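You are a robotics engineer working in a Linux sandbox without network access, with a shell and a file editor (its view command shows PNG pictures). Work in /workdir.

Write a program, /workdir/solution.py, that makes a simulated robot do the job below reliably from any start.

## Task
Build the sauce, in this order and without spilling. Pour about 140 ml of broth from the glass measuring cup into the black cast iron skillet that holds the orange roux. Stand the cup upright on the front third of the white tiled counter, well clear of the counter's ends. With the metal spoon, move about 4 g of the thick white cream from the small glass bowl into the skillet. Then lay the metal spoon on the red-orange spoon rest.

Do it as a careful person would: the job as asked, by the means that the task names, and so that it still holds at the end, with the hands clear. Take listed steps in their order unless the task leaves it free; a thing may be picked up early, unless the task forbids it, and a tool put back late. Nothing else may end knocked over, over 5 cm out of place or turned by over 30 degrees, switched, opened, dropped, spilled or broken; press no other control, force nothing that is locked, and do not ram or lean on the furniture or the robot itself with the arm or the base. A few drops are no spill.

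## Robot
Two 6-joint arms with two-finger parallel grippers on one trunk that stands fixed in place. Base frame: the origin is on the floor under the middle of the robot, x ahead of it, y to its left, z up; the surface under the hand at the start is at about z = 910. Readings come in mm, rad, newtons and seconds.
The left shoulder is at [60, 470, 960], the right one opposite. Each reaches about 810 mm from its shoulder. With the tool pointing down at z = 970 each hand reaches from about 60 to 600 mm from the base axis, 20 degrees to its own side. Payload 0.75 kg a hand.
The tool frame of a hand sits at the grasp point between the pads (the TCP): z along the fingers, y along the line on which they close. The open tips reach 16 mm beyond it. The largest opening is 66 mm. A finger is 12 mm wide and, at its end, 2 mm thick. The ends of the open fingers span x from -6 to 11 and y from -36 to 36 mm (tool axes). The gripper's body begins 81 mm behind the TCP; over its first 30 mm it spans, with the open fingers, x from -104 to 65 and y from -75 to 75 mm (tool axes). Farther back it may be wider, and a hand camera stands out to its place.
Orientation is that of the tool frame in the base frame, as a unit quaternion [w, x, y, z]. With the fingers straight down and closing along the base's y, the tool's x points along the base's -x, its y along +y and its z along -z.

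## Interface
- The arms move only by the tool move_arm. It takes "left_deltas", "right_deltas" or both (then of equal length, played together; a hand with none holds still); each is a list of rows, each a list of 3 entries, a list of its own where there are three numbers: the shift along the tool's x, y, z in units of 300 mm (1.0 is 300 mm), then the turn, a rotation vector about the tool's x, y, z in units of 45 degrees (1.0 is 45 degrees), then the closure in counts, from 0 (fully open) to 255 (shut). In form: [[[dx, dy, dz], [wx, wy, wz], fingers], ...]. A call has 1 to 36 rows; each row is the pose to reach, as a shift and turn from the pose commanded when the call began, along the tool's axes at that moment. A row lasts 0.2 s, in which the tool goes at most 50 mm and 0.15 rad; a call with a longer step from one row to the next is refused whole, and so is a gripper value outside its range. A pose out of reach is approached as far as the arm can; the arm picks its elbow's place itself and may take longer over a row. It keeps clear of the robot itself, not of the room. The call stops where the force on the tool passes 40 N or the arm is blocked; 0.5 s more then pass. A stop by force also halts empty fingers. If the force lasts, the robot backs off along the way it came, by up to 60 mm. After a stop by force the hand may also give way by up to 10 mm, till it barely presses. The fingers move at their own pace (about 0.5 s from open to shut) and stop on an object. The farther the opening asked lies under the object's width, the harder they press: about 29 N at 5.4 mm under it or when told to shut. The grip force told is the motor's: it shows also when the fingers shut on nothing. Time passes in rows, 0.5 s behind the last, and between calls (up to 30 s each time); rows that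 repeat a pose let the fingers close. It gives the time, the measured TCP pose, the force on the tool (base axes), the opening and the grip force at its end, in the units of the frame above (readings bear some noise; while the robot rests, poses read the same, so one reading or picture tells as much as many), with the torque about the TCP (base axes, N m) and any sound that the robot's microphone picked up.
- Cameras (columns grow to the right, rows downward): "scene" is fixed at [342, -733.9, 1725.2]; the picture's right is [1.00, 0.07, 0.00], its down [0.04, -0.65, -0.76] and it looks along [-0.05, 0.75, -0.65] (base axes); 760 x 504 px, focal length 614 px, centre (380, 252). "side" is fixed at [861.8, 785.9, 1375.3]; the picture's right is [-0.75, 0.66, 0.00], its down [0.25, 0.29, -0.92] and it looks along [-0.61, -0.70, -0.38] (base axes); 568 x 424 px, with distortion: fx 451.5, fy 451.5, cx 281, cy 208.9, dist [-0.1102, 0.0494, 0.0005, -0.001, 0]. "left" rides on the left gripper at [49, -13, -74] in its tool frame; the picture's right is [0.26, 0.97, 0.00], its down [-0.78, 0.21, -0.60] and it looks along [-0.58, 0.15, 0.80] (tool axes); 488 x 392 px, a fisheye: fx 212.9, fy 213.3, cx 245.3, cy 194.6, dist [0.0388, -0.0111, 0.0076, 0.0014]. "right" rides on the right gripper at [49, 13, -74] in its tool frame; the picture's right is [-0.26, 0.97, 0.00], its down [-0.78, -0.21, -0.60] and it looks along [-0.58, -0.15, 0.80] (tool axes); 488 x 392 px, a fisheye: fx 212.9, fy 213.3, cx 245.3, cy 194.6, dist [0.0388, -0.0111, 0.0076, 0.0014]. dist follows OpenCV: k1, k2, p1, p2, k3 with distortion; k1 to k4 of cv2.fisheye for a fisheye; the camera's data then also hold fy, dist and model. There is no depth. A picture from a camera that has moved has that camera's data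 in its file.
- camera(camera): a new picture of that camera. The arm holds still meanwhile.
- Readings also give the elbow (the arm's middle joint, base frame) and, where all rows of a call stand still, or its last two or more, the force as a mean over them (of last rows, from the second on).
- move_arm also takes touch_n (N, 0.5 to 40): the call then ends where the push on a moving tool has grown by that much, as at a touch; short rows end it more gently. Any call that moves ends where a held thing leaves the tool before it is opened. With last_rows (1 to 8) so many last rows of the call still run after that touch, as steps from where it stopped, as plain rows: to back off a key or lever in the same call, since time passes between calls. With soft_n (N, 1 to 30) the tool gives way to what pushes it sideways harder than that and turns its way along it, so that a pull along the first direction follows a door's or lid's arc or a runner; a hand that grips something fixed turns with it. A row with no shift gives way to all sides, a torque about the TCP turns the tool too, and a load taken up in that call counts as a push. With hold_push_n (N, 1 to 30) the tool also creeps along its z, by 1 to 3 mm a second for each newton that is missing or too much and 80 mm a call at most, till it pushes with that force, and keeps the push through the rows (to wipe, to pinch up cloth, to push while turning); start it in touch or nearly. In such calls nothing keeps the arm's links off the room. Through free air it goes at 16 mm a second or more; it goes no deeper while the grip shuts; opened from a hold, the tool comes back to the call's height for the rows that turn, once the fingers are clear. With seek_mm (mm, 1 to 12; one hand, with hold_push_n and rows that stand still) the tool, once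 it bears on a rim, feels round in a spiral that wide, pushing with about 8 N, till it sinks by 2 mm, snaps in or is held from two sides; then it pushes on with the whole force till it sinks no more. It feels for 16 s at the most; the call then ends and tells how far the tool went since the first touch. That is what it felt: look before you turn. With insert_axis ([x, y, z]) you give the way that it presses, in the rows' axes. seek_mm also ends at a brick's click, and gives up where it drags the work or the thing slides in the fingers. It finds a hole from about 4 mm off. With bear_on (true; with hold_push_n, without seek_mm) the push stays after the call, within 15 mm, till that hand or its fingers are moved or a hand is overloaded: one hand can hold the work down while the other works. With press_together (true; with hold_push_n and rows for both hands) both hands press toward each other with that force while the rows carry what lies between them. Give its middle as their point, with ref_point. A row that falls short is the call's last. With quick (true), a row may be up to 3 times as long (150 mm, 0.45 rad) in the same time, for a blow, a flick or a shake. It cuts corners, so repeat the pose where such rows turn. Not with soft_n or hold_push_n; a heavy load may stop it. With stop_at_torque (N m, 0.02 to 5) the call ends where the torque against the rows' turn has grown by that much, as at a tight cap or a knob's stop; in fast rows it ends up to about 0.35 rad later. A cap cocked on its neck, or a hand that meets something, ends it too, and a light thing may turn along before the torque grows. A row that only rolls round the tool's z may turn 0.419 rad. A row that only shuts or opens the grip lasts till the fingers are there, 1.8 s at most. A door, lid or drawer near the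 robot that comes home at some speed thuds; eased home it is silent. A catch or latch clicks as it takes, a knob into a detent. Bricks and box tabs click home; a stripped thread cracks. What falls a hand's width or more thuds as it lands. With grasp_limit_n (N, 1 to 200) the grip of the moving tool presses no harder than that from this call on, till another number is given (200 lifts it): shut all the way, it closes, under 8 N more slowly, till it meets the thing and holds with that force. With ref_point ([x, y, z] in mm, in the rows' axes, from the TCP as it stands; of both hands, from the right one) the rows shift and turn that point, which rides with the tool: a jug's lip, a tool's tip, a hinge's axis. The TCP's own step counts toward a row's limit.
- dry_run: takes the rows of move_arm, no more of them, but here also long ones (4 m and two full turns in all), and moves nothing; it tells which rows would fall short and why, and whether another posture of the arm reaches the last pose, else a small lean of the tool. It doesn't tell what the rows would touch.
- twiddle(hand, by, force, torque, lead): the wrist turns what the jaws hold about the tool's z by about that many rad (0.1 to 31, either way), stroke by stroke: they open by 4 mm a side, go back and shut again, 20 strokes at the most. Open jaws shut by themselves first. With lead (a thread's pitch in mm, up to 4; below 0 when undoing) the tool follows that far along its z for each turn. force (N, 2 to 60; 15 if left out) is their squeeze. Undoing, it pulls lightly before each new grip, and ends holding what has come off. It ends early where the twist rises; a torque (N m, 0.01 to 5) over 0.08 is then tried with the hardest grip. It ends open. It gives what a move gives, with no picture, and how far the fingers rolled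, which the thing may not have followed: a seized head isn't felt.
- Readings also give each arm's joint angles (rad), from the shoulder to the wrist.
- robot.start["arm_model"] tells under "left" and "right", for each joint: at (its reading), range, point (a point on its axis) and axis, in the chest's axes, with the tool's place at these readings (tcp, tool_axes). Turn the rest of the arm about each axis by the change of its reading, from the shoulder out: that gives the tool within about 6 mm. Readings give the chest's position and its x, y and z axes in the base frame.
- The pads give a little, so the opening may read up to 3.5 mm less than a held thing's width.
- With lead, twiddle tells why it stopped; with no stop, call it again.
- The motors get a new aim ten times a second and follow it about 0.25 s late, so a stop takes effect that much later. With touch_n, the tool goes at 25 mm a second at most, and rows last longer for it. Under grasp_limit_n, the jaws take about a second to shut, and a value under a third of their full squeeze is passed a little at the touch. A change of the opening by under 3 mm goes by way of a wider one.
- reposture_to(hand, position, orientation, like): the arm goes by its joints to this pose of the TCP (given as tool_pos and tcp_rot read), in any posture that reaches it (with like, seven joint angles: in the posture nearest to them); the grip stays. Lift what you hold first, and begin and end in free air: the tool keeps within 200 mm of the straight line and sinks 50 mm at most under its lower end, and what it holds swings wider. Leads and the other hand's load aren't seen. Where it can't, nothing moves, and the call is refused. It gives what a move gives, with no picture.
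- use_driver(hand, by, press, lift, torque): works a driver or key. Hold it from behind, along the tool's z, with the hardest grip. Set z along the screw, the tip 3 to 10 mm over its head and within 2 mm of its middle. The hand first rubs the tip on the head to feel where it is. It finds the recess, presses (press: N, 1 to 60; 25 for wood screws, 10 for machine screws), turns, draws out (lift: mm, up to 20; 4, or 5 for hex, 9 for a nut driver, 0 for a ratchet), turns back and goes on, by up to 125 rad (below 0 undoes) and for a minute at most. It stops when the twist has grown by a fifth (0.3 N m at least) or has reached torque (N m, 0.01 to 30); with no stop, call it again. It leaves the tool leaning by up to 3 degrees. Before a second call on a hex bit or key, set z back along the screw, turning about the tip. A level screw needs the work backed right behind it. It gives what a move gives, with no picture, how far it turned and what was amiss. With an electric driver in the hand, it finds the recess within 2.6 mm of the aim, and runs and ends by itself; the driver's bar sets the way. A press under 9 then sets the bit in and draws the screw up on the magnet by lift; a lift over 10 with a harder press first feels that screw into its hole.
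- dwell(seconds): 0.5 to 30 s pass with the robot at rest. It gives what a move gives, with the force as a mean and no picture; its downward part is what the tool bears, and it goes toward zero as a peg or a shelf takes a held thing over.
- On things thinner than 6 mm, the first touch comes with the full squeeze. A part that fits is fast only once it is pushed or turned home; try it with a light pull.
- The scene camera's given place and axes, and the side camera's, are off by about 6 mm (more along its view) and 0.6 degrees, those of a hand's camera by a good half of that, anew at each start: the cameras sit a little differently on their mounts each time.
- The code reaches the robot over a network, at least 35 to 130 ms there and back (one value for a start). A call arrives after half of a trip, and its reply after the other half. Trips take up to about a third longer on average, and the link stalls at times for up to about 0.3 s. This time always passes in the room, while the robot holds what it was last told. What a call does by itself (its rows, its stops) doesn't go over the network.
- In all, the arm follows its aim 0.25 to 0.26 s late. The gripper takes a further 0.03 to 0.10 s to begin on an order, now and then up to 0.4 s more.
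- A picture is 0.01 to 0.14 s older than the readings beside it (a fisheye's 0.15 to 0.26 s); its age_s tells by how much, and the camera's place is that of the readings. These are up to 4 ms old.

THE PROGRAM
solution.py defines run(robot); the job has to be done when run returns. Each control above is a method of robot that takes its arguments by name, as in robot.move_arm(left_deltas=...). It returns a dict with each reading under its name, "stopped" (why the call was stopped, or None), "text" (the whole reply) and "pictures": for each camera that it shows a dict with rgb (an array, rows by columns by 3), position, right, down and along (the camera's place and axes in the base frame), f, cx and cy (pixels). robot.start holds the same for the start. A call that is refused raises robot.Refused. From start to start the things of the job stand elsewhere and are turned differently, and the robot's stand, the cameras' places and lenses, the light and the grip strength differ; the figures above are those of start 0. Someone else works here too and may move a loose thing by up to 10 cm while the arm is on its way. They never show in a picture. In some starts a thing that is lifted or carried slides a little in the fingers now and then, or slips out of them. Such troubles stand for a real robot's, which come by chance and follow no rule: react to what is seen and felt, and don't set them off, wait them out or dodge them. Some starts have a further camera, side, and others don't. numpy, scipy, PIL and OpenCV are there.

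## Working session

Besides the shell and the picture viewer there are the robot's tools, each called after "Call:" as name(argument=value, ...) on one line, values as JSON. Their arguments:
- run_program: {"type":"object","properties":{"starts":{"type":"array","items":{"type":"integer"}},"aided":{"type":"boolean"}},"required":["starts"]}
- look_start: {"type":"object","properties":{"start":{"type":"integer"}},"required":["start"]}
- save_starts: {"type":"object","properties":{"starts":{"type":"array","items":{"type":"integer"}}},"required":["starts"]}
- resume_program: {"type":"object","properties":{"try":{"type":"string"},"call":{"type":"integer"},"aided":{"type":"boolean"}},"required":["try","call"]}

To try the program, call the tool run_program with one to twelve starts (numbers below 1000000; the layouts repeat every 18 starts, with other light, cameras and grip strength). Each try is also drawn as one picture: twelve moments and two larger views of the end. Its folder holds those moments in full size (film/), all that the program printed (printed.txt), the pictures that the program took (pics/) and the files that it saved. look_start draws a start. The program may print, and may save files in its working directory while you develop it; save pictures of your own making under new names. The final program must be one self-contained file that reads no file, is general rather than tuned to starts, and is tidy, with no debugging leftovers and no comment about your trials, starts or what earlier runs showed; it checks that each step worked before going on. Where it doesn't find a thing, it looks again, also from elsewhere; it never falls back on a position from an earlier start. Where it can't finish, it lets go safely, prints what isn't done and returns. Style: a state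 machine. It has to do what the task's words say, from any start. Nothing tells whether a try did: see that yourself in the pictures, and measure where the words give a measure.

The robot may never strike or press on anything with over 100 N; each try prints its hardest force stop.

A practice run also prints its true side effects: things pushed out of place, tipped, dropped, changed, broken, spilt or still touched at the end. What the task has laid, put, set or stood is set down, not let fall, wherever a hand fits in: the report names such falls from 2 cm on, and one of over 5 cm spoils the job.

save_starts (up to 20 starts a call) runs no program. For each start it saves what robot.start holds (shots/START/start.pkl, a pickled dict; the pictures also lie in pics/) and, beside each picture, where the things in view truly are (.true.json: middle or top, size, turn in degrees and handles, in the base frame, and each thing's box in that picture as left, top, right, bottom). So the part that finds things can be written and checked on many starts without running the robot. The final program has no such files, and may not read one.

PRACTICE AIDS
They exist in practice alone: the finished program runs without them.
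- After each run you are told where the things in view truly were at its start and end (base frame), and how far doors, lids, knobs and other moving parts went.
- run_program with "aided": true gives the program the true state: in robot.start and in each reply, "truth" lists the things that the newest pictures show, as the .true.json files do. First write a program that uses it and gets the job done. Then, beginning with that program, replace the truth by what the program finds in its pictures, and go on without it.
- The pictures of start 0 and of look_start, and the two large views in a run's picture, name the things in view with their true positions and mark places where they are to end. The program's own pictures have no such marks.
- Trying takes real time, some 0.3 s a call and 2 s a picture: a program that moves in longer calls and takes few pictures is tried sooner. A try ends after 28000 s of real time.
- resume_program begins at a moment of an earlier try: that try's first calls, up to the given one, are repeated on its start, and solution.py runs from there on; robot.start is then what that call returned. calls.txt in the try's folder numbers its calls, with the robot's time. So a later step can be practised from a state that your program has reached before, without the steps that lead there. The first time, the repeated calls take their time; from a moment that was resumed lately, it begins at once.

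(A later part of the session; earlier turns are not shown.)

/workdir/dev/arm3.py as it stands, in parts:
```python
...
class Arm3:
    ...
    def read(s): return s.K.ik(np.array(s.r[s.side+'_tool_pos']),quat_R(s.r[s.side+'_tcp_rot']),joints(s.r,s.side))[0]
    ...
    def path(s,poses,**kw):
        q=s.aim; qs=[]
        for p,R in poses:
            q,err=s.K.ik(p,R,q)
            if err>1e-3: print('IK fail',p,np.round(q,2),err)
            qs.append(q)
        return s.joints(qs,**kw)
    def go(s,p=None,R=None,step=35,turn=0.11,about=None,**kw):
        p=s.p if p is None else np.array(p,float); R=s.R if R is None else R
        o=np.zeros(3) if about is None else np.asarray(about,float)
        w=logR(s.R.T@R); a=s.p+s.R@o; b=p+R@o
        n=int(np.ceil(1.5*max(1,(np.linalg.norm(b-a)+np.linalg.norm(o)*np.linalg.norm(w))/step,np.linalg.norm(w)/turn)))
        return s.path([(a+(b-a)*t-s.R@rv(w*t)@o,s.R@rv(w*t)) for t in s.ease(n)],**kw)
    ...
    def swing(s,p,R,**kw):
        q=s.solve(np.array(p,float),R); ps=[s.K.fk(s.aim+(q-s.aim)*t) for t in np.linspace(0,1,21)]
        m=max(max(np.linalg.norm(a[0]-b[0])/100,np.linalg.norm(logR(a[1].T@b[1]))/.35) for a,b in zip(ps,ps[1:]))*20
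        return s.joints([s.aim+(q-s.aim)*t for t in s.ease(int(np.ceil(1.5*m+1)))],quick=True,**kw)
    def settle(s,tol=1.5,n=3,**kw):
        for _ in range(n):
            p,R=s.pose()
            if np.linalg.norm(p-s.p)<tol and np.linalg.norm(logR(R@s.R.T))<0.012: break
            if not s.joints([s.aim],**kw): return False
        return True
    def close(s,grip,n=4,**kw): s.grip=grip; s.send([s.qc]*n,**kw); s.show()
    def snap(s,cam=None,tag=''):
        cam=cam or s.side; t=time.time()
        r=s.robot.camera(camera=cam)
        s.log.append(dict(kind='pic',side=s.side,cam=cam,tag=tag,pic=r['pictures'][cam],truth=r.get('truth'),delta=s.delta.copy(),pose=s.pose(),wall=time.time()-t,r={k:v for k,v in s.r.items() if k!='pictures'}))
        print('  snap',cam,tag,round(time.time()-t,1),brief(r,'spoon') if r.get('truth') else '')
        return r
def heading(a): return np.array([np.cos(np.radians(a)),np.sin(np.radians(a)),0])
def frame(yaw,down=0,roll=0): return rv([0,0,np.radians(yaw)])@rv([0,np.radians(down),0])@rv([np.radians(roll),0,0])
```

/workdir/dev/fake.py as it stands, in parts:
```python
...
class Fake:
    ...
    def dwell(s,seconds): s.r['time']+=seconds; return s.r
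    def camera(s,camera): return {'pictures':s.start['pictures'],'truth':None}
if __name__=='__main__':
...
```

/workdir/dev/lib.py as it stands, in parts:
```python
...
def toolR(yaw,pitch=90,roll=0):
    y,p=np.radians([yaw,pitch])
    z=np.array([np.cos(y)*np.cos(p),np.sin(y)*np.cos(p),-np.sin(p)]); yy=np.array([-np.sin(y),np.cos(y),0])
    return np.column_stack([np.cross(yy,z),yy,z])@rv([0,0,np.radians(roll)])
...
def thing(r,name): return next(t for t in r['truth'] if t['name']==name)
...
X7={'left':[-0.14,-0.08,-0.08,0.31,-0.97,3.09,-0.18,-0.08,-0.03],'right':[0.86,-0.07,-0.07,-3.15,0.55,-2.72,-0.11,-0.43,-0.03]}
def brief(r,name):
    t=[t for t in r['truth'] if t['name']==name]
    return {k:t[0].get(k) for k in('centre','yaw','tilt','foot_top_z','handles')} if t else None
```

View /workdir/dev/m1.png

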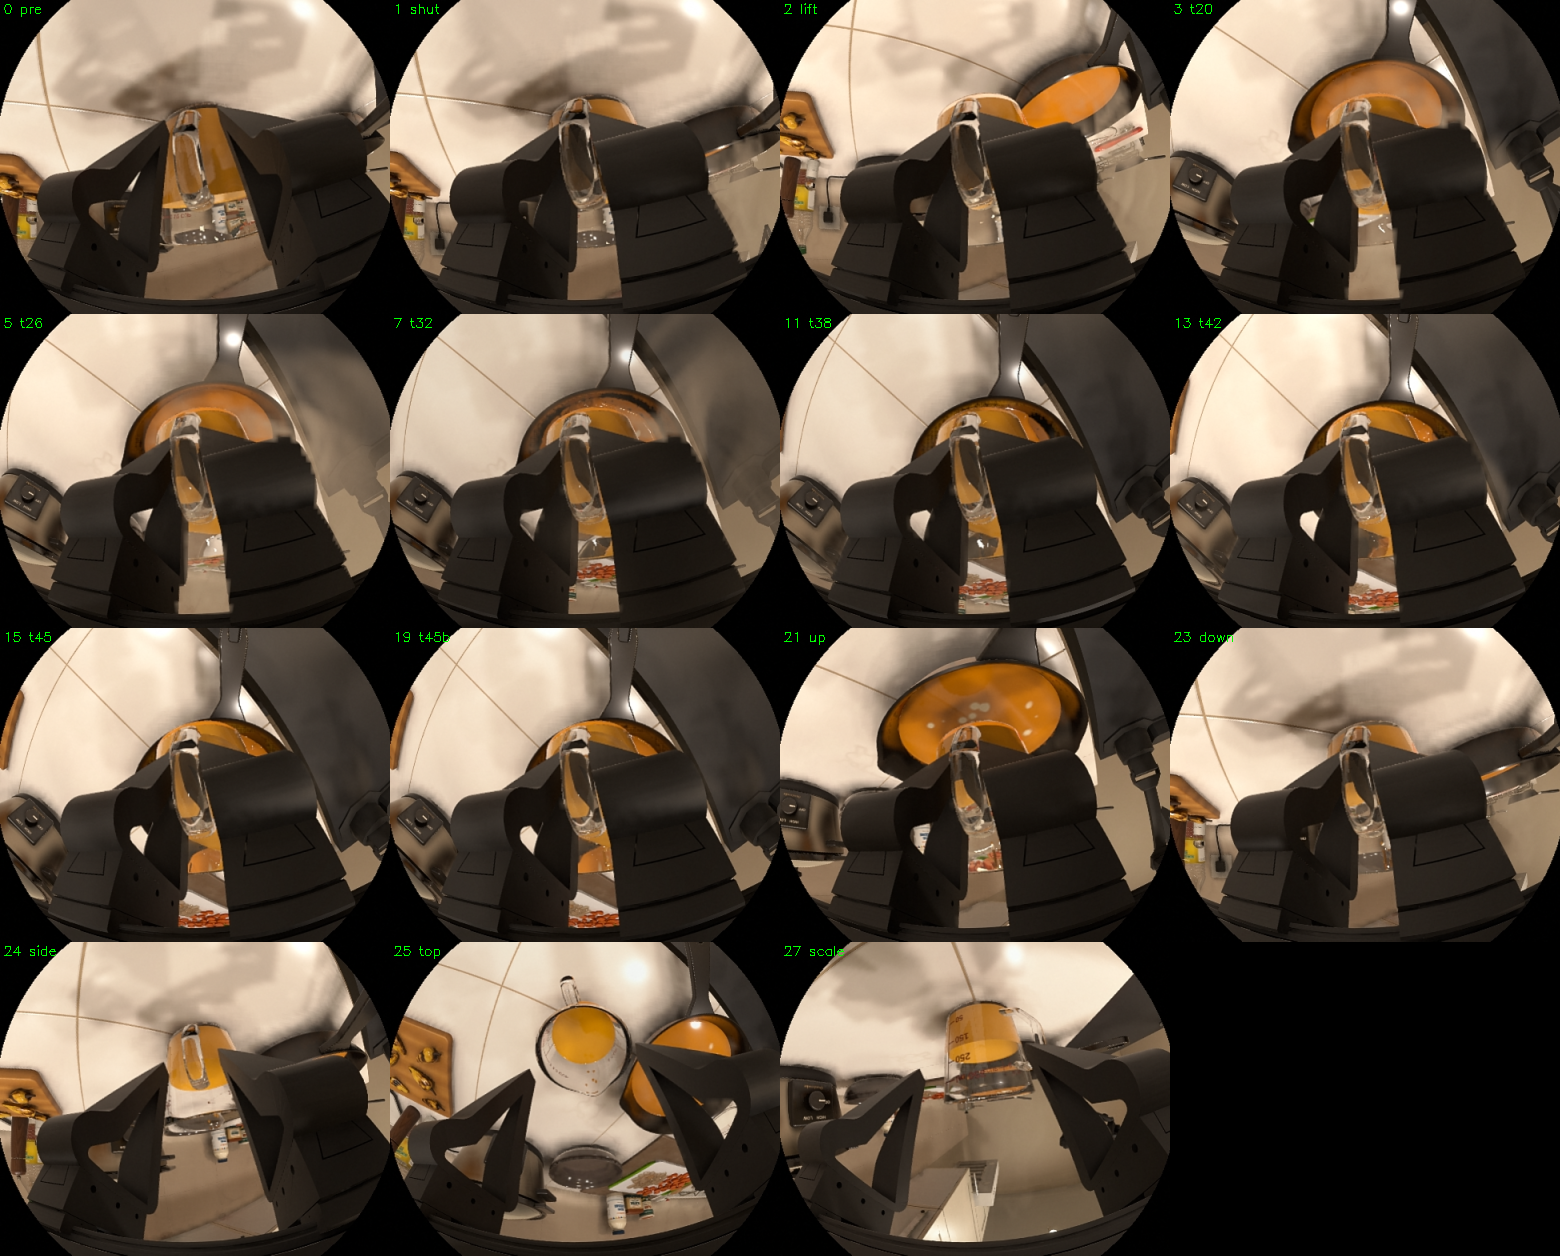

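```bash
cd /workdir; cat > solution.py <<'E'
import sys,time; sys.path.insert(0,'/workdir/dev')
from arm3 import *
def cup(robot,log):
    A=Arm3(robot,'right',log,X7['right'])
    G=toolR(0,57,180); g=np.array([-37,0,31])-G@[3,0,16]; O=np.zeros(3); LIP=np.array([56,0,96.]); al=G.T@(LIP-g)
    def at(pt,P,yaw,down=0):
        F=frame(yaw,down); return np.array(P)+F@(g-pt),F@G
    def where(r):
        t=thing(r,'measuring cup'); yaw=t['yaw']+180; return np.array(t['centre'][:2]+[910])+heading(yaw)*8,yaw
    c,yaw=where(robot.start); d=heading(yaw)
    A.swing(*at(O,c-d*45+[0,0,70],yaw),grip=130); c,yaw=where(A.snap(tag='far')); d=heading(yaw)
    A.go(*at(O,c-d*16+[0,0,10],yaw),step=20); A.settle(); A.snap(tag='pre')
    A.go(*at(O,c,yaw),step=5); A.close(255,5); print(brief(A.snap(tag='shut'),'measuring cup'))
    A.go(*at(O,c+[0,0,75],yaw),step=10); A.settle(tol=3); print(brief(A.snap(tag='lift'),'measuring cup'))
    sk=np.array([362,12,0.]); y2=68
    def pour(th):
        a=np.radians(th); return at(LIP,sk-heading(y2)*15+[0,0,982+96*np.cos(a)-19*np.sin(a)],y2,th)
    A.go(*pour(0),step=15,turn=.05)
    for th in(24,40):
        A.go(*pour(th),step=8,turn=.04,about=al,hold=12); print(th,brief(A.snap(tag=f't{th}'),'measuring cup'))
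    A.go(*pour(0),step=12,turn=.07,about=al,hold=6); print(brief(A.snap(tag='up'),'measuring cup'))
    A.go(*at(O,c+[0,0,75],yaw),step=15,turn=.05,hold=5); print(brief(A.snap(tag='back'),'measuring cup'))
    A.go(*at(O,c+[0,0,10],yaw),step=12); A.go(*at(O,c-[0,0,6],yaw),step=3,learn=False); print(brief(A.snap(tag='down'),'measuring cup'))
    A.close(130); A.go(A.p-A.R[:,2]*60-d*15,step=20); A.snap(tag='off')
    A.go(A.p+[0,0,80]); A.swing(c+[0,0,160]-d*10,toolR(45,90),grip=0); A.snap(tag='top')
    A.swing(c+[0,0,70]-np.array([0,90,0]),toolR(90,40)); A.snap(tag='scale')
    A.swing([330,-430,1150],toolR(0))
def run(robot):
    log=[]; t0=time.time()
    try:
        cup(robot,log)
        L=Arm3(robot,'left',log,X7['left'])
        t=thing(robot.start,'spoon'); c=np.array(t['centre'][:2]+[910.]); lean=25
        G=toolR(180,90+lean); g=np.array([-17,0,4])-G@[3,0,16]
        def at(pt,P,yaw,down=0,roll=0):
            F=frame(yaw,down,roll); return np.array(P)+F@(g-pt),F@G
        O=np.zeros(3); B=np.array([65,0,0.]); TIP=np.array([94,0,10.]); tp=G.T@(TIP-g)
        L.swing(*at(O,c+[0,0,50],t['yaw']),grip=150); t=thing(L.snap(tag='pre'),'spoon'); c=np.array(t['centre'][:2]+[910.])
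        L.go(*at(O,c+[0,0,12],t['yaw']),step=20); L.settle()
        L.go(*at(O,c,t['yaw']),step=4); L.snap(tag='down')
        L.close(255); L.snap(tag='shut')
        L.go(*at(O,c+[0,0,90],t['yaw']),step=20); L.snap(tag='lift')
        b=np.array([380,210,910.]); y=-15; d=heading(y)
        T=lambda u,z,dn: at(TIP,b+d*u+[0,0,z],y,dn)
        L.swing(*T(15,70,30)); L.settle()
        def scoop(tag,fast,low):
            L.go(*T(22,16,24),step=15,about=tp); L.settle(n=1); L.snap(tag=tag+'dip')
            if low: L.go(*T(37,26,12),step=5,turn=.05,about=tp,hold=3); L.snap(tag=tag+'low')
            L.go(*T(35,58,-4),step=30 if fast else 6,turn=.3 if fast else .05,about=tp,quick=fast); L.snap(tag=tag+'out')
        def empty():
            L.go(*T(10,50,45),about=tp,hold=8); L.snap(tag='empty')
        scoop('a',False,True); empty()
        scoop('b',True,False); empty()
        scoop('c',True,True)
        L.go(*T(35,90,-4),step=15)
        w=np.array([460,330,910.])
        L.go(*at(TIP,w+[0,0,80],y,-4),step=20,about=tp); L.snap(tag='carried')
        for dn in(10,20,35,50): L.go(*at(TIP,w+[0,0,40],y,dn),about=tp,hold=8); L.snap(tag=f'spill{dn}')
        L.go(*at(TIP,w+[20,0,80],y,0),about=tp); L.snap(tag='back2')
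        r=np.array([360+62,485,910.]); y3=10
        L.swing(*at(B,r+[0,0,50],y3)); 
        L.go(*at(B,r+[0,0,5],y3),step=8); L.snap(tag='laid')
        L.close(195); L.go(L.p+[0,0,70]); L.snap(tag='end')
    finally:
        pickle.dump(log,open('log.pkl','wb')); print('wall',time.time()-t0)
E
sed -i "s/return {'pictures':s.start\['pictures'\],'truth':None}/return {'pictures':s.start['pictures'],'truth':s.start['truth']}/" dev/fake.py
python3 dev/fake.py 7 | sed -e 's/ err .* q / q /' | cut -c1-120 | grep -v snap
```

```text
t=3.4 w0 r aim [ 309.7 -270.3 1022.8] q [ 0.62 -0.47  2.26  0.13  0.78  2.91] 
t=5.2 w0 r aim [ 330.2 -249.8  962.8] q [ 0.64 -0.27  2.32  0.16  0.54  2.87] 
t=6.2 w0 r aim [ 330.2 -249.8  962.8] q [ 0.64 -0.3   2.32  0.16  0.54  2.89] 
t=7.2 w0 r aim [ 330.2 -249.8  962.8] q [ 0.64 -0.28  2.32  0.16  0.54  2.88] 
t=8.2 w0 r aim [ 330.2 -249.8  962.8] q [ 0.64 -0.29  2.32  0.16  0.54  2.89] 
t=10.2 w0 r aim [ 341.6 -238.4  952.8] q [ 0.65 -0.21  2.28  0.16  0.5   2.89] 
t=11.8 w0 r aim [ 341.6 -238.4  952.8] q [ 0.65 -0.21  2.28  0.16  0.5   2.89] 
{'centre': [370.0, -210.0, 959.0], 'yaw': -135.0, 'tilt': 0, 'foot_top_z': [910.0, 1007.0], 'handles': [[329.0, -251.0, 
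t=15.0 w0 r aim [ 341.6 -238.4 1027.8] q [ 0.65 -0.32  2.11  0.1   0.78  2.95] 
{'centre': [370.0, -210.0, 959.0], 'yaw': -135.0, 'tilt': 0, 'foot_top_z': [910.0, 1007.0], 'handles': [[329.0, -251.0, 
t=18.8 w0 r aim [ 317.3  -98.5 1024.8] q [ 0.9  -0.01  1.82  0.23  0.79  2.74] 
t=25.0 w0 r aim [ 312.6 -110.3 1055.8] q [0.94 0.17 1.38 0.03 1.44 2.9 ] 
24 {'centre': [370.0, -210.0, 959.0], 'yaw': -135.0, 'tilt': 0, 'foot_top_z': [910.0, 1007.0], 'handles': [[329.0, -251.
t=30.2 w0 r aim [ 313.7 -107.7 1069.6] q [ 0.97  0.4   0.99 -0.03  1.87  2.92] 
40 {'centre': [370.0, -210.0, 959.0], 'yaw': -135.0, 'tilt': 0, 'foot_top_z': [910.0, 1007.0], 'handles': [[329.0, -251.
t=35.0 w0 r aim [ 317.3  -98.6 1024.8] q [ 0.89 -0.02  1.83  0.23  0.79  2.74] 
{'centre': [370.0, -210.0, 959.0], 'yaw': -135.0, 'tilt': 0, 'foot_top_z': [910.0, 1007.0], 'handles': [[329.0, -251.0, 
t=39.6 w0 r aim [ 341.5 -238.4 1027.8] q [ 0.65 -0.31  2.11  0.1   0.78  2.95] 
{'centre': [370.0, -210.0, 959.0], 'yaw': -135.0, 'tilt': 0, 'foot_top_z': [910.0, 1007.0], 'handles': [[329.0, -251.0, 
t=42.2 w0 r aim [ 341.5 -238.5  962.8] q [ 0.65 -0.23  2.27  0.15  0.53  2.9 ] 
t=44.8 w0 r aim [ 341.6 -238.4  946.8] q [ 0.65 -0.2   2.3   0.17  0.47  2.88] 
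{'centre': [370.0, -210.0, 959.0], 'yaw': -135.0, 'tilt': 0, 'foot_top_z': [910.0, 1007.0], 'handles': [[329.0, -251.0, 
t=46.2 w0 r aim [ 341.6 -238.4  946.8] q [ 0.65 -0.2   2.3   0.17  0.47  2.88] 
t=48.2 w0 r aim [ 307.8 -272.2  997.1] q [ 0.62 -0.45  2.33  0.14  0.7   2.89] 
t=49.8 w0 r aim [ 307.8 -272.2 1077.1] q [ 0.62 -0.5   2.09  0.11  0.98  2.94] 
t=53.6 w0 r aim [ 368.6 -211.4 1070. ] q [ 0.7   0.15  1.35  0.    1.64 -0.09] 
t=56.0 w0 r aim [ 375.7 -294.3  980. ] q [ 0.07 -0.01  2.11  0.97  1.19 -1.96] 
t=59.2 w0 r aim [ 330. -430. 1150.] q [ 0.15 -0.24  1.53 -0.    1.86  0.15] 
t=61.0 w0 l aim [390.8 361.  977.2] q [0.3  0.29 1.54 0.04 1.76 0.07] 
t=62.4 w0 l aim [390.8 361.  939.2] q [0.31 0.32 1.61 0.02 1.65 0.07] 
t=63.4 w0 l aim [390.8 361.  939.2] q [0.3  0.32 1.61 0.03 1.65 0.07] 
t=65.2 w0 l aim [390.8 361.  927.2] q [0.3  0.34 1.63 0.03 1.61 0.07] 
t=66.6 w0 l aim [390.8 361.  927.2] q [0.3  0.34 1.63 0.03 1.61 0.07] 
t=68.8 w0 l aim [ 390.8  361.1 1017.2] q [0.3  0.24 1.42 0.03 1.89 0.09] 
t=72.6 w0 l aim [ 297.2  232.2 1046.5] q [ 0.76 -0.03  1.66  0.04  1.59 -2.65] 
t=73.6 w0 l aim [ 297.2  232.2 1046.5] q [ 0.76 -0.03  1.64  0.04  1.6  -2.64] 
t=74.6 w0 l aim [ 297.2  232.2 1046.5] q [ 0.76 -0.03  1.66  0.04  1.59 -2.64] 
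t=76.8 w0 l aim [297.8 232.  981.6] q [ 0.79 -0.05  1.9  -0.01  1.28 -2.61] 
t=80.6 w0 l aim [303.4 230.5 968.1] q [ 0.85 -0.13  2.05 -0.15  1.04 -2.49] 
t=84.8 w0 l aim [297.2 232.2 966.8] q [ 0.98 -0.25  2.25 -0.46  0.8  -2.16] 
t=89.4 w0 l aim [ 312.3  228.2 1050.3] q [ 0.68  0.19  1.42  0.15  1.87 -2.7 ] 
t=92.0 w0 l aim [297.8 232.  981.6] q [ 0.79 -0.06  1.9  -0.01  1.28 -2.61] 
t=93.0 w0 l aim [297.8 232.  981.6] q [ 0.79 -0.04  1.89 -0.01  1.28 -2.61] 
t=95.0 w0 l aim [297.2 232.2 966.8] q [ 0.98 -0.25  2.25 -0.46  0.8  -2.16] 
t=99.6 w0 l aim [ 312.3  228.2 1050.3] q [ 0.68  0.18  1.42  0.15  1.87 -2.7 ] 
t=102.2 w0 l aim [297.8 232.  981.6] q [ 0.79 -0.06  1.9  -0.01  1.28 -2.61] 
t=106.0 w0 l aim [303.4 230.5 968.1] q [ 0.85 -0.13  2.05 -0.15  1.04 -2.49] 
t=107.6 w0 l aim [297.2 232.2 966.8] q [ 0.98 -0.25  2.25 -0.46  0.8  -2.16] 
t=109.2 w0 l aim [297.2 232.2 998.8] q [ 0.98 -0.29  2.17 -0.41  0.91 -2.23] 
t=112.2 w0 l aim [343.4 361.2 988.8] q [ 0.41 -0.45  2.34 -0.11  0.76 -2.93] 
t=115.2 w0 l aim [346.6 360.4 978. ] q [ 0.39 -0.29  2.18 -0.04  0.99 -3.  ] 
FAKE unreachable [344.6846809  361.60369847 981.71311869] [ 0.38 -0.27  2.13 -0.04  1.08 -3.05]
FAKE unreachable [347.75081867 360.77569659 991.61019296] [ 0.38 -0.21  2.04 -0.02  1.2  -3.05]
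FAKE unreachable [349.73157469 360.23936086 996.82026048] [ 0.37 -0.18  1.99 -0.02  1.27 -3.05]
FAKE unreachable [349.73157469 360.23936086 996.82026048] [ 0.37 -0.18  1.99 -0.02  1.27 -3.05]
FAKE unreachable [349.73157469 360.23936086 996.82026048] [ 0.37 -0.18  1.99 -0.02  1.27 -3.05]
FAKE unreachable [349.73157469 360.23936086 996.82026048] [ 0.37 -0.18  1.99 -0.02  1.27 -3.05]
FAKE unreachable [349.73157469 360.23936086 996.82026048] [ 0.37 -0.18  1.99 -0.02  1.27 -3.05]
FAKE unreachable [349.73157469 360.23936086 996.82026048] [ 0.37 -0.18  1.99 -0.02  1.27 -3.05]
FAKE unreachable [349.73157469 360.23936086 996.82026048] [ 0.37 -0.18  1.99 -0.02  1.27 -3.05]
FAKE unreachable [349.73157469 360.23936086 996.82026048] [ 0.37 -0.18  1.99 -0.02  1.27 -3.05]
FAKE unreachable [349.73157469 360.23936086 996.82026048] [ 0.37 -0.18  1.99 -0.02  1.27 -3.05]
t=118.0 w0 l aim [353.  358.7 998. ] q [ 0.37 -0.18  1.99 -0.01  1.25 -3.  ] 
FAKE unreachable [ 351.65569229  359.72192543 1001.56530805] [ 0.37 -0.15  1.94 -0.01  1.33 -3.05]
FAKE unreachable [ 356.65026932  358.35959434 1011.43002564] [ 0.36 -0.08  1.83 -0.    1.45 -3.05]
FAKE unreachable [ 362.47929736  356.76167523 1020.79253376] [ 0.35 -0.01  1.72  0.01  1.58 -3.05]
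FAKE unreachable [ 365.3922021   355.96052877 1024.86149331] [ 0.35  0.02  1.67  0.01  1.64 -3.05]
FAKE unreachable [ 365.3922021   355.96052877 1024.86149331] [ 0.35  0.02  1.67  0.01  1.64 -3.05]
FAKE unreachable [ 365.3922021   355.96052877 1024.86149331] [ 0.35  0.02  1.67  0.01  1.64 -3.05]
FAKE unreachable [ 365.3922021   355.96052877 1024.86149331] [ 0.35  0.02  1.67  0.01  1.64 -3.05]
FAKE unreachable [ 365.3922021   355.96052877 1024.86149331] [ 0.35  0.02  1.67  0.01  1.64 -3.05]
FAKE unreachable [ 365.3922021   355.96052877 1024.86149331] [ 0.35  0.02  1.67  0.01  1.64 -3.05]
FAKE unreachable [ 365.3922021   355.96052877 1024.86149331] [ 0.35  0.02  1.67  0.01  1.64 -3.05]
FAKE unreachable [ 365.3922021   355.96052877 1024.86149331] [ 0.35  0.02  1.67  0.01  1.64 -3.05]
FAKE unreachable [ 365.3922021   355.96052877 1024.86149331] [ 0.35  0.02  1.67  0.01  1.64 -3.05]
t=121.0 w0 l aim [ 368.7  354.5 1025. ] q [ 0.35  0.02  1.67  0.02  1.62 -3.  ] 
IK fail [ 371.71845335  353.65579293 1028.83350787] [ 0.35  0.06  1.62  0.02  1.68 -3.05] 0.0021453107688836543
IK fail [ 378.9194494   351.72718469 1036.72844176] [ 0.34  0.14  1.5   0.02  1.8  -3.05] 0.005517092028262129
IK fail [ 386.77626122  349.62120269 1043.92144837] [ 0.34  0.22  1.38  0.03  1.93 -3.05] 0.0071325965591360575
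IK fail [ 390.54730335  348.60979398 1046.94298691] [ 0.33  0.27  1.33  0.03  1.99 -3.05] 0.0073023141947643165
FAKE unreachable [ 368.45467955  355.12023037 1028.82323225] [ 0.35  0.06  1.62  0.01  1.69 -3.05]
FAKE unreachable [ 375.74010214  353.10748132 1037.01993926] [ 0.34  0.14  1.51  0.02  1.82 -3.05]
FAKE unreachable [ 383.70547459  350.89756339 1044.50635757] [ 0.34  0.23  1.38  0.03  1.94 -3.05]
FAKE unreachable [ 387.53371391  349.83244552 1047.65778486] [ 0.34  0.27  1.33  0.03  2.   -3.05]
FAKE unreachable [ 387.53371391  349.83244552 1047.65778486] [ 0.34  0.27  1.33  0.03  2.   -3.05]
FAKE unreachable [ 387.53371391  349.83244552 1047.65778486] [ 0.34  0.27  1.33  0.03  2.   -3.05]
FAKE unreachable [ 387.53371391  349.83244552 1047.65778486] [ 0.34  0.27  1.33  0.03  2.   -3.05]
FAKE unreachable [ 387.53371391  349.83244552 1047.65778486] [ 0.34  0.27  1.33  0.03  2.   -3.05]
FAKE unreachable [ 387.53371391  349.83244552 1047.65778486] [ 0.34  0.27  1.33  0.03  2.   -3.05]
FAKE unreachable [ 387.53371391  349.83244552 1047.65778486] [ 0.34  0.27  1.33  0.03  2.   -3.05]
FAKE unreachable [ 387.53371391  349.83244552 1047.65778486] [ 0.34  0.27  1.33  0.03  2.   -3.05]
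FAKE unreachable [ 387.53371391  349.83244552 1047.65778486] [ 0.34  0.27  1.33  0.03  2.   -3.05]
t=124.0 w0 l aim [ 390.5  348.6 1046.9] q [ 0.34  0.26  1.33  0.03  1.99 -3.  ] 
IK fail [ 381.57950766  351.81664241 1042.51960817] [ 0.34  0.14  1.48  0.02  1.82 -3.05] 0.0010630139988506552
FAKE unreachable [ 385.82660355  350.44305095 1048.08832897] [ 0.34  0.25  1.35  0.03  1.98 -3.05]
FAKE unreachable [ 382.47575477  351.46108511 1046.48806092] [ 0.34  0.2   1.4   0.02  1.92 -3.05]
FAKE unreachable [ 377.8612515   353.18357771 1043.68371567] [ 0.34  0.14  1.48  0.02  1.83 -3.05]
FAKE unreachable [ 372.697686    355.16920974 1039.54063922] [ 0.35  0.06  1.58  0.01  1.72 -3.05]
FAKE unreachable [ 367.74159266  357.16881561 1034.07287564] [ 0.35 -0.02  1.69  0.    1.6  -3.05]
FAKE unreachable [ 363.61837951  358.96967881 1027.5056743 ] [ 0.36 -0.1   1.8  -0.01  1.46 -3.05]
FAKE unreachable [ 360.72843447  360.42215189 1020.27426382] [ 0.36 -0.18  1.91 -0.02  1.32 -3.05]
FAKE unreachable [ 359.18699562  361.45752691 1012.96776636] [ 0.37 -0.24  2.01 -0.03  1.19 -3.05]
FAKE unreachable [ 358.81591151  362.09090002 1006.24448626] [ 0.37 -0.3   2.09 -0.04  1.06 -3.05]
FAKE unreachable [ 359.1969456   362.40576735 1000.75160197] [ 0.37 -0.33  2.16 -0.06  0.96 -3.05]
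FAKE unreachable [359.78345993 362.52100695 997.07678601] [ 0.38 -0.36  2.2  -0.07  0.9  -3.05]
FAKE unreachable [360.03835512 362.53702504 995.76486488] [ 0.38 -0.36  2.22 -0.07  0.87 -3.05]
FAKE unreachable [360.03835512 362.53702504 995.76486488] [ 0.38 -0.36  2.22 -0.07  0.87 -3.05]
t=127.2 w0 l aim [363.6 361.2 997.3] q [ 0.38 -0.36  2.22 -0.06  0.85 -3.  ] 
FAKE unreachable [355.94645547 392.93850845 990.41898447] [ 0.3  -0.4   2.26 -0.09  0.87 -3.05]
t=128.6 w0 l aim [331.9 469.1 977.2] q [ 0.08 -0.52  2.4  -0.15  0.84 -2.93] 
t=131.2 w0 l aim [331.9 469.1 932.2] q [ 0.08 -0.44  2.51 -0.18  0.66 -2.79] 
t=132.6 w0 l aim [331.9 469.1 932.2] q [ 0.08 -0.44  2.51 -0.18  0.66 -2.79] 
t=134.0 w0 l aim [ 331.9  469.1 1002.2] q [ 0.08 -0.55  2.33 -0.13  0.93 -2.83] 
wall 0.6577098369598389
```

```bash
cd /workdir; python3 - <<'E'
s=open('solution.py').read()
s=s.replace("w=np.array([460,330,910.])","w=np.array([450,330,910.]); y=8")
open('solution.py','w').write(s)
E
python3 dev/fake.py 7 | grep -c -E 'FAKE|fail'
```

```text
0
```

Call:
run_program(starts=[7], aided=true)

```text
start 7: the program ran to its end; ended at 141 s after 86 calls; force stops 2, the hardest at 40 N; side effects: broth cup tipped; spilled 106 ml or g; something was spilt; picture: runs/009_start7/film.png
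truly, at the start (base frame, mm): measuring cup middle [370.0, -210.0, 959.0], turned -135.0 degrees; cast iron skillet middle [315.0, -35.0, 935.0], turned -135.0 degrees; front counter top [350.0, -120.0, 910.0], turned -90.0 degrees; spoon middle [365.0, 367.0, 919.0], turned 167.0 degrees; prep bowl middle [380.0, 210.0, 932.0], turned -90.0 degrees; spoon rest middle [360.0, 485.0, 917.0], turned -90.0 degrees; roasted chilli middle [546.0, -441.0, 938.0], turned -52.0 degrees; roasted chilli middle [543.0, -546.0, 938.0], turned 50.0 degrees; roasted chilli middle [616.0, -461.0, 939.0], turned -110.0 degrees; roasted chilli middle [609.0, -575.0, 938.0], turned 125.0 degrees; wooden board middle [615.0, -565.0, 919.0], turned -89.0 degrees; sausage half slice middle [656.0, 362.0, 935.0], turned -178.0 degrees; sausage slice middle [645.0, 427.0, 935.0], turned -23.0 degrees; top drawer middle [455.0, 430.0, 780.0], slid to 0.0 (shut 0.0, open 475.0); shrimp piece middle [670.0, 295.0, 936.0], turned 179.0 degrees; sausage half slice middle [661.0, 406.0, 934.0], turned 100.0 degrees
truly, at the end (base frame, mm): measuring cup middle [284.0, -156.0, 945.0], turned 137.0 degrees; cast iron skillet middle [315.0, -35.0, 935.0], turned -135.0 degrees; front counter top [350.0, -120.0, 910.0], turned -90.0 degrees; spoon middle [352.0, 473.0, 927.0], turned 11.0 degrees; prep bowl middle [380.0, 210.0, 932.0], turned -90.0 degrees; spoon rest middle [359.0, 480.0, 917.0], turned -88.0 degrees; top drawer middle [455.0, 430.0, 780.0], slid to 0.0 (shut 0.0, open 475.0); roasted chilli middle [546.0, -441.0, 938.0], turned -52.0 degrees; sausage slice middle [645.0, 427.0, 935.0], turned -23.0 degrees; roasted chilli middle [543.0, -546.0, 938.0], turned 50.0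 degrees; sausage half slice middle [661.0, 406.0, 934.0], turned 100.0 degrees; sausage slice middle [672.0, 445.0, 934.0], turned 44.0 degrees; sausage half slice middle [656.0, 362.0, 935.0], turned -178.0 degrees; sausage slice middle [676.0, 486.0, 934.0], turned 111.0 degrees; sausage slice middle [679.0, 449.0, 941.0], turned -156.0 degrees; roasted chilli middle [616.0, -461.0, 939.0], turned -110.0 degrees
truly, parts that move: top drawer slides from 0 (shut) to 475 (open) mm: 0 at the start, 0 to 0 on the way, 0 at the end; cooker dial turns from 0 (shut) to 120 (open) degrees: 0 at the start, 0 to 0 on the way, 0 at the end; stove oven dial turns from 0 (shut) to 260 (open) degrees: 0 at the start, 0 to 0 on the way, 0 at the end; second drawer slides from 0 (shut) to 475 (open) mm: 0 at the start, 0 to 0 on the way, 0 at the end
nap left spill35 5.1 {'centre': [366.0, 318.0, 1002.0], 'yaw': 8.0, 'tilt': 36, 'foot_top_z': [939.0, 1065.0], 'handles': [[345.0, 315.0, 1017.0]]}
    ['stops so far: 2, the hardest at 40 N']
t=130.6 w7 l aim [ 378.8  320.  1046.9] err [1.9 1.  0.4] rot [0.  0.1 0.4] dir [-1  1 -1  1  1 -1] lag [-2 -2 -1  4  2  1] sag [-4  9 -6  6  5 -3] b [ 3 12  6  3  4  3] F [-14.9, 3.5, -6.4] w 7.6 q [ 0.33  0.23  1.37  0.21  1.92 -2.63] 
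  snap left spill50 3.7 {'centre': [384.0, 322.0, 1022.0], 'yaw': 9.0, 'tilt': 51, 'foot_top_z': [943.0, 1102.0], 'handles': [[368.0, 319.0, 1043.0]]}
    ['stops so far: 2, the hardest at 40 N']
t=133.9 w7 l aim [350.7 313.2 997.2] err [-1.7 -0.5  0.4] rot [-0.1  0.1 -0.2] dir [ 1 -1  1 -1 -1  1] lag [-4 15 -8 13 10 -9] sag [-2  3 -3 10  6 -6] b [ 3 12  6  3  4  3] F [10.7, -7.1, 2.9] w 7.6 q [ 0.69 -0.27  2.13 -0.37  1.   -2.16] 
  snap left back2 3.9 {'centre': [368.0, 315.0, 987.0], 'yaw': 8.0, 'tilt': 2, 'foot_top_z': [976.0, 999.0], 'handles': [[342.0, 312.0, 987.0]]}
    ['stops so far: 2, the hardest at 40 N']
t=135.6 w3 l aim [331.9 469.1 977.2] err [ 0.2 -0.3 -3. ] rot [ 0.2  0.  -0.2] dir [-1 -1  1  1 -1 -1] lag [ 4 18  0  2 -2  0] sag [ 1  6  5  5 -5 -3] b [ 3 12  6  3  4  3] F [10.4, -3.1, 3.2] w 7.6 q [ 0.09 -0.51  2.41 -0.15  0.83 -2.81] 
    ['stops so far: 2, the hardest at 40 N']
t=138.2 w8 l aim [331.9 469.1 932.2] err [0.7 0.7 5.7] rot [-0.3 -0.8  0.1] dir [-1  1  1 -1 -1  1] lag [ -4 -21  -5  19   4 -19] sag [ -5  -6   2  14  -1 -13] b [ 3 13  6  3  4  4] F [-2.1, -0.9, 13.3] w 7.6 q [ 0.08 -0.46  2.51 -0.17  0.66 -2.78] 
  snap left laid 3.3 {'centre': [352.0, 474.0, 927.0], 'yaw': 10.0, 'tilt': 4, 'foot_top_z': [911.0, 943.0], 'handles': [[326.0, 469.0, 929.0]]}
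    ['stops so far: 2, the hardest at 40 N']
t=139.9 w3 l aim [331.9 469.1 932.2] err [0.3 1.  2.9] rot [-0.2 -0.2  0.2] dir [-1  1  1 -1 -1  1] lag [ -4 -12  -4  17   4 -15] sag [ -5  -6   2  14  -1 -13] b [ 3 13  6  3  4  4] F [0.5, -0.4, 5.1] w 15.4 q [ 0.08 -0.45  2.51 -0.17  0.66 -2.78] 
    ['stops so far: 2, the hardest at 40 N']
t=141.3 w2 l aim [ 331.9  469.1 1002.2] err [-0.9  0.3 -3.5] rot [ 0.1  0.6 -0.2] dir [ 1 -1 -1  1  1 -1] lag [-11  10  12  14  -6 -18] sag [ -7  -3   6  17  -2 -20] b [ 3 13  6  3  4  4] F [2.3, -1.9, -8.5] w 15.4 q [ 0.08 -0.54  2.34 -0.13  0.93 -2.84] 
  snap left end 7.7 {'centre': [352.0, 473.0, 927.0], 'yaw': 11.0, 'tilt': 14, 'foot_top_z': [907.0, 946.0], 'handles': [[326.0, 468.0, 928.0]]}
wall 795.4454209804535
```

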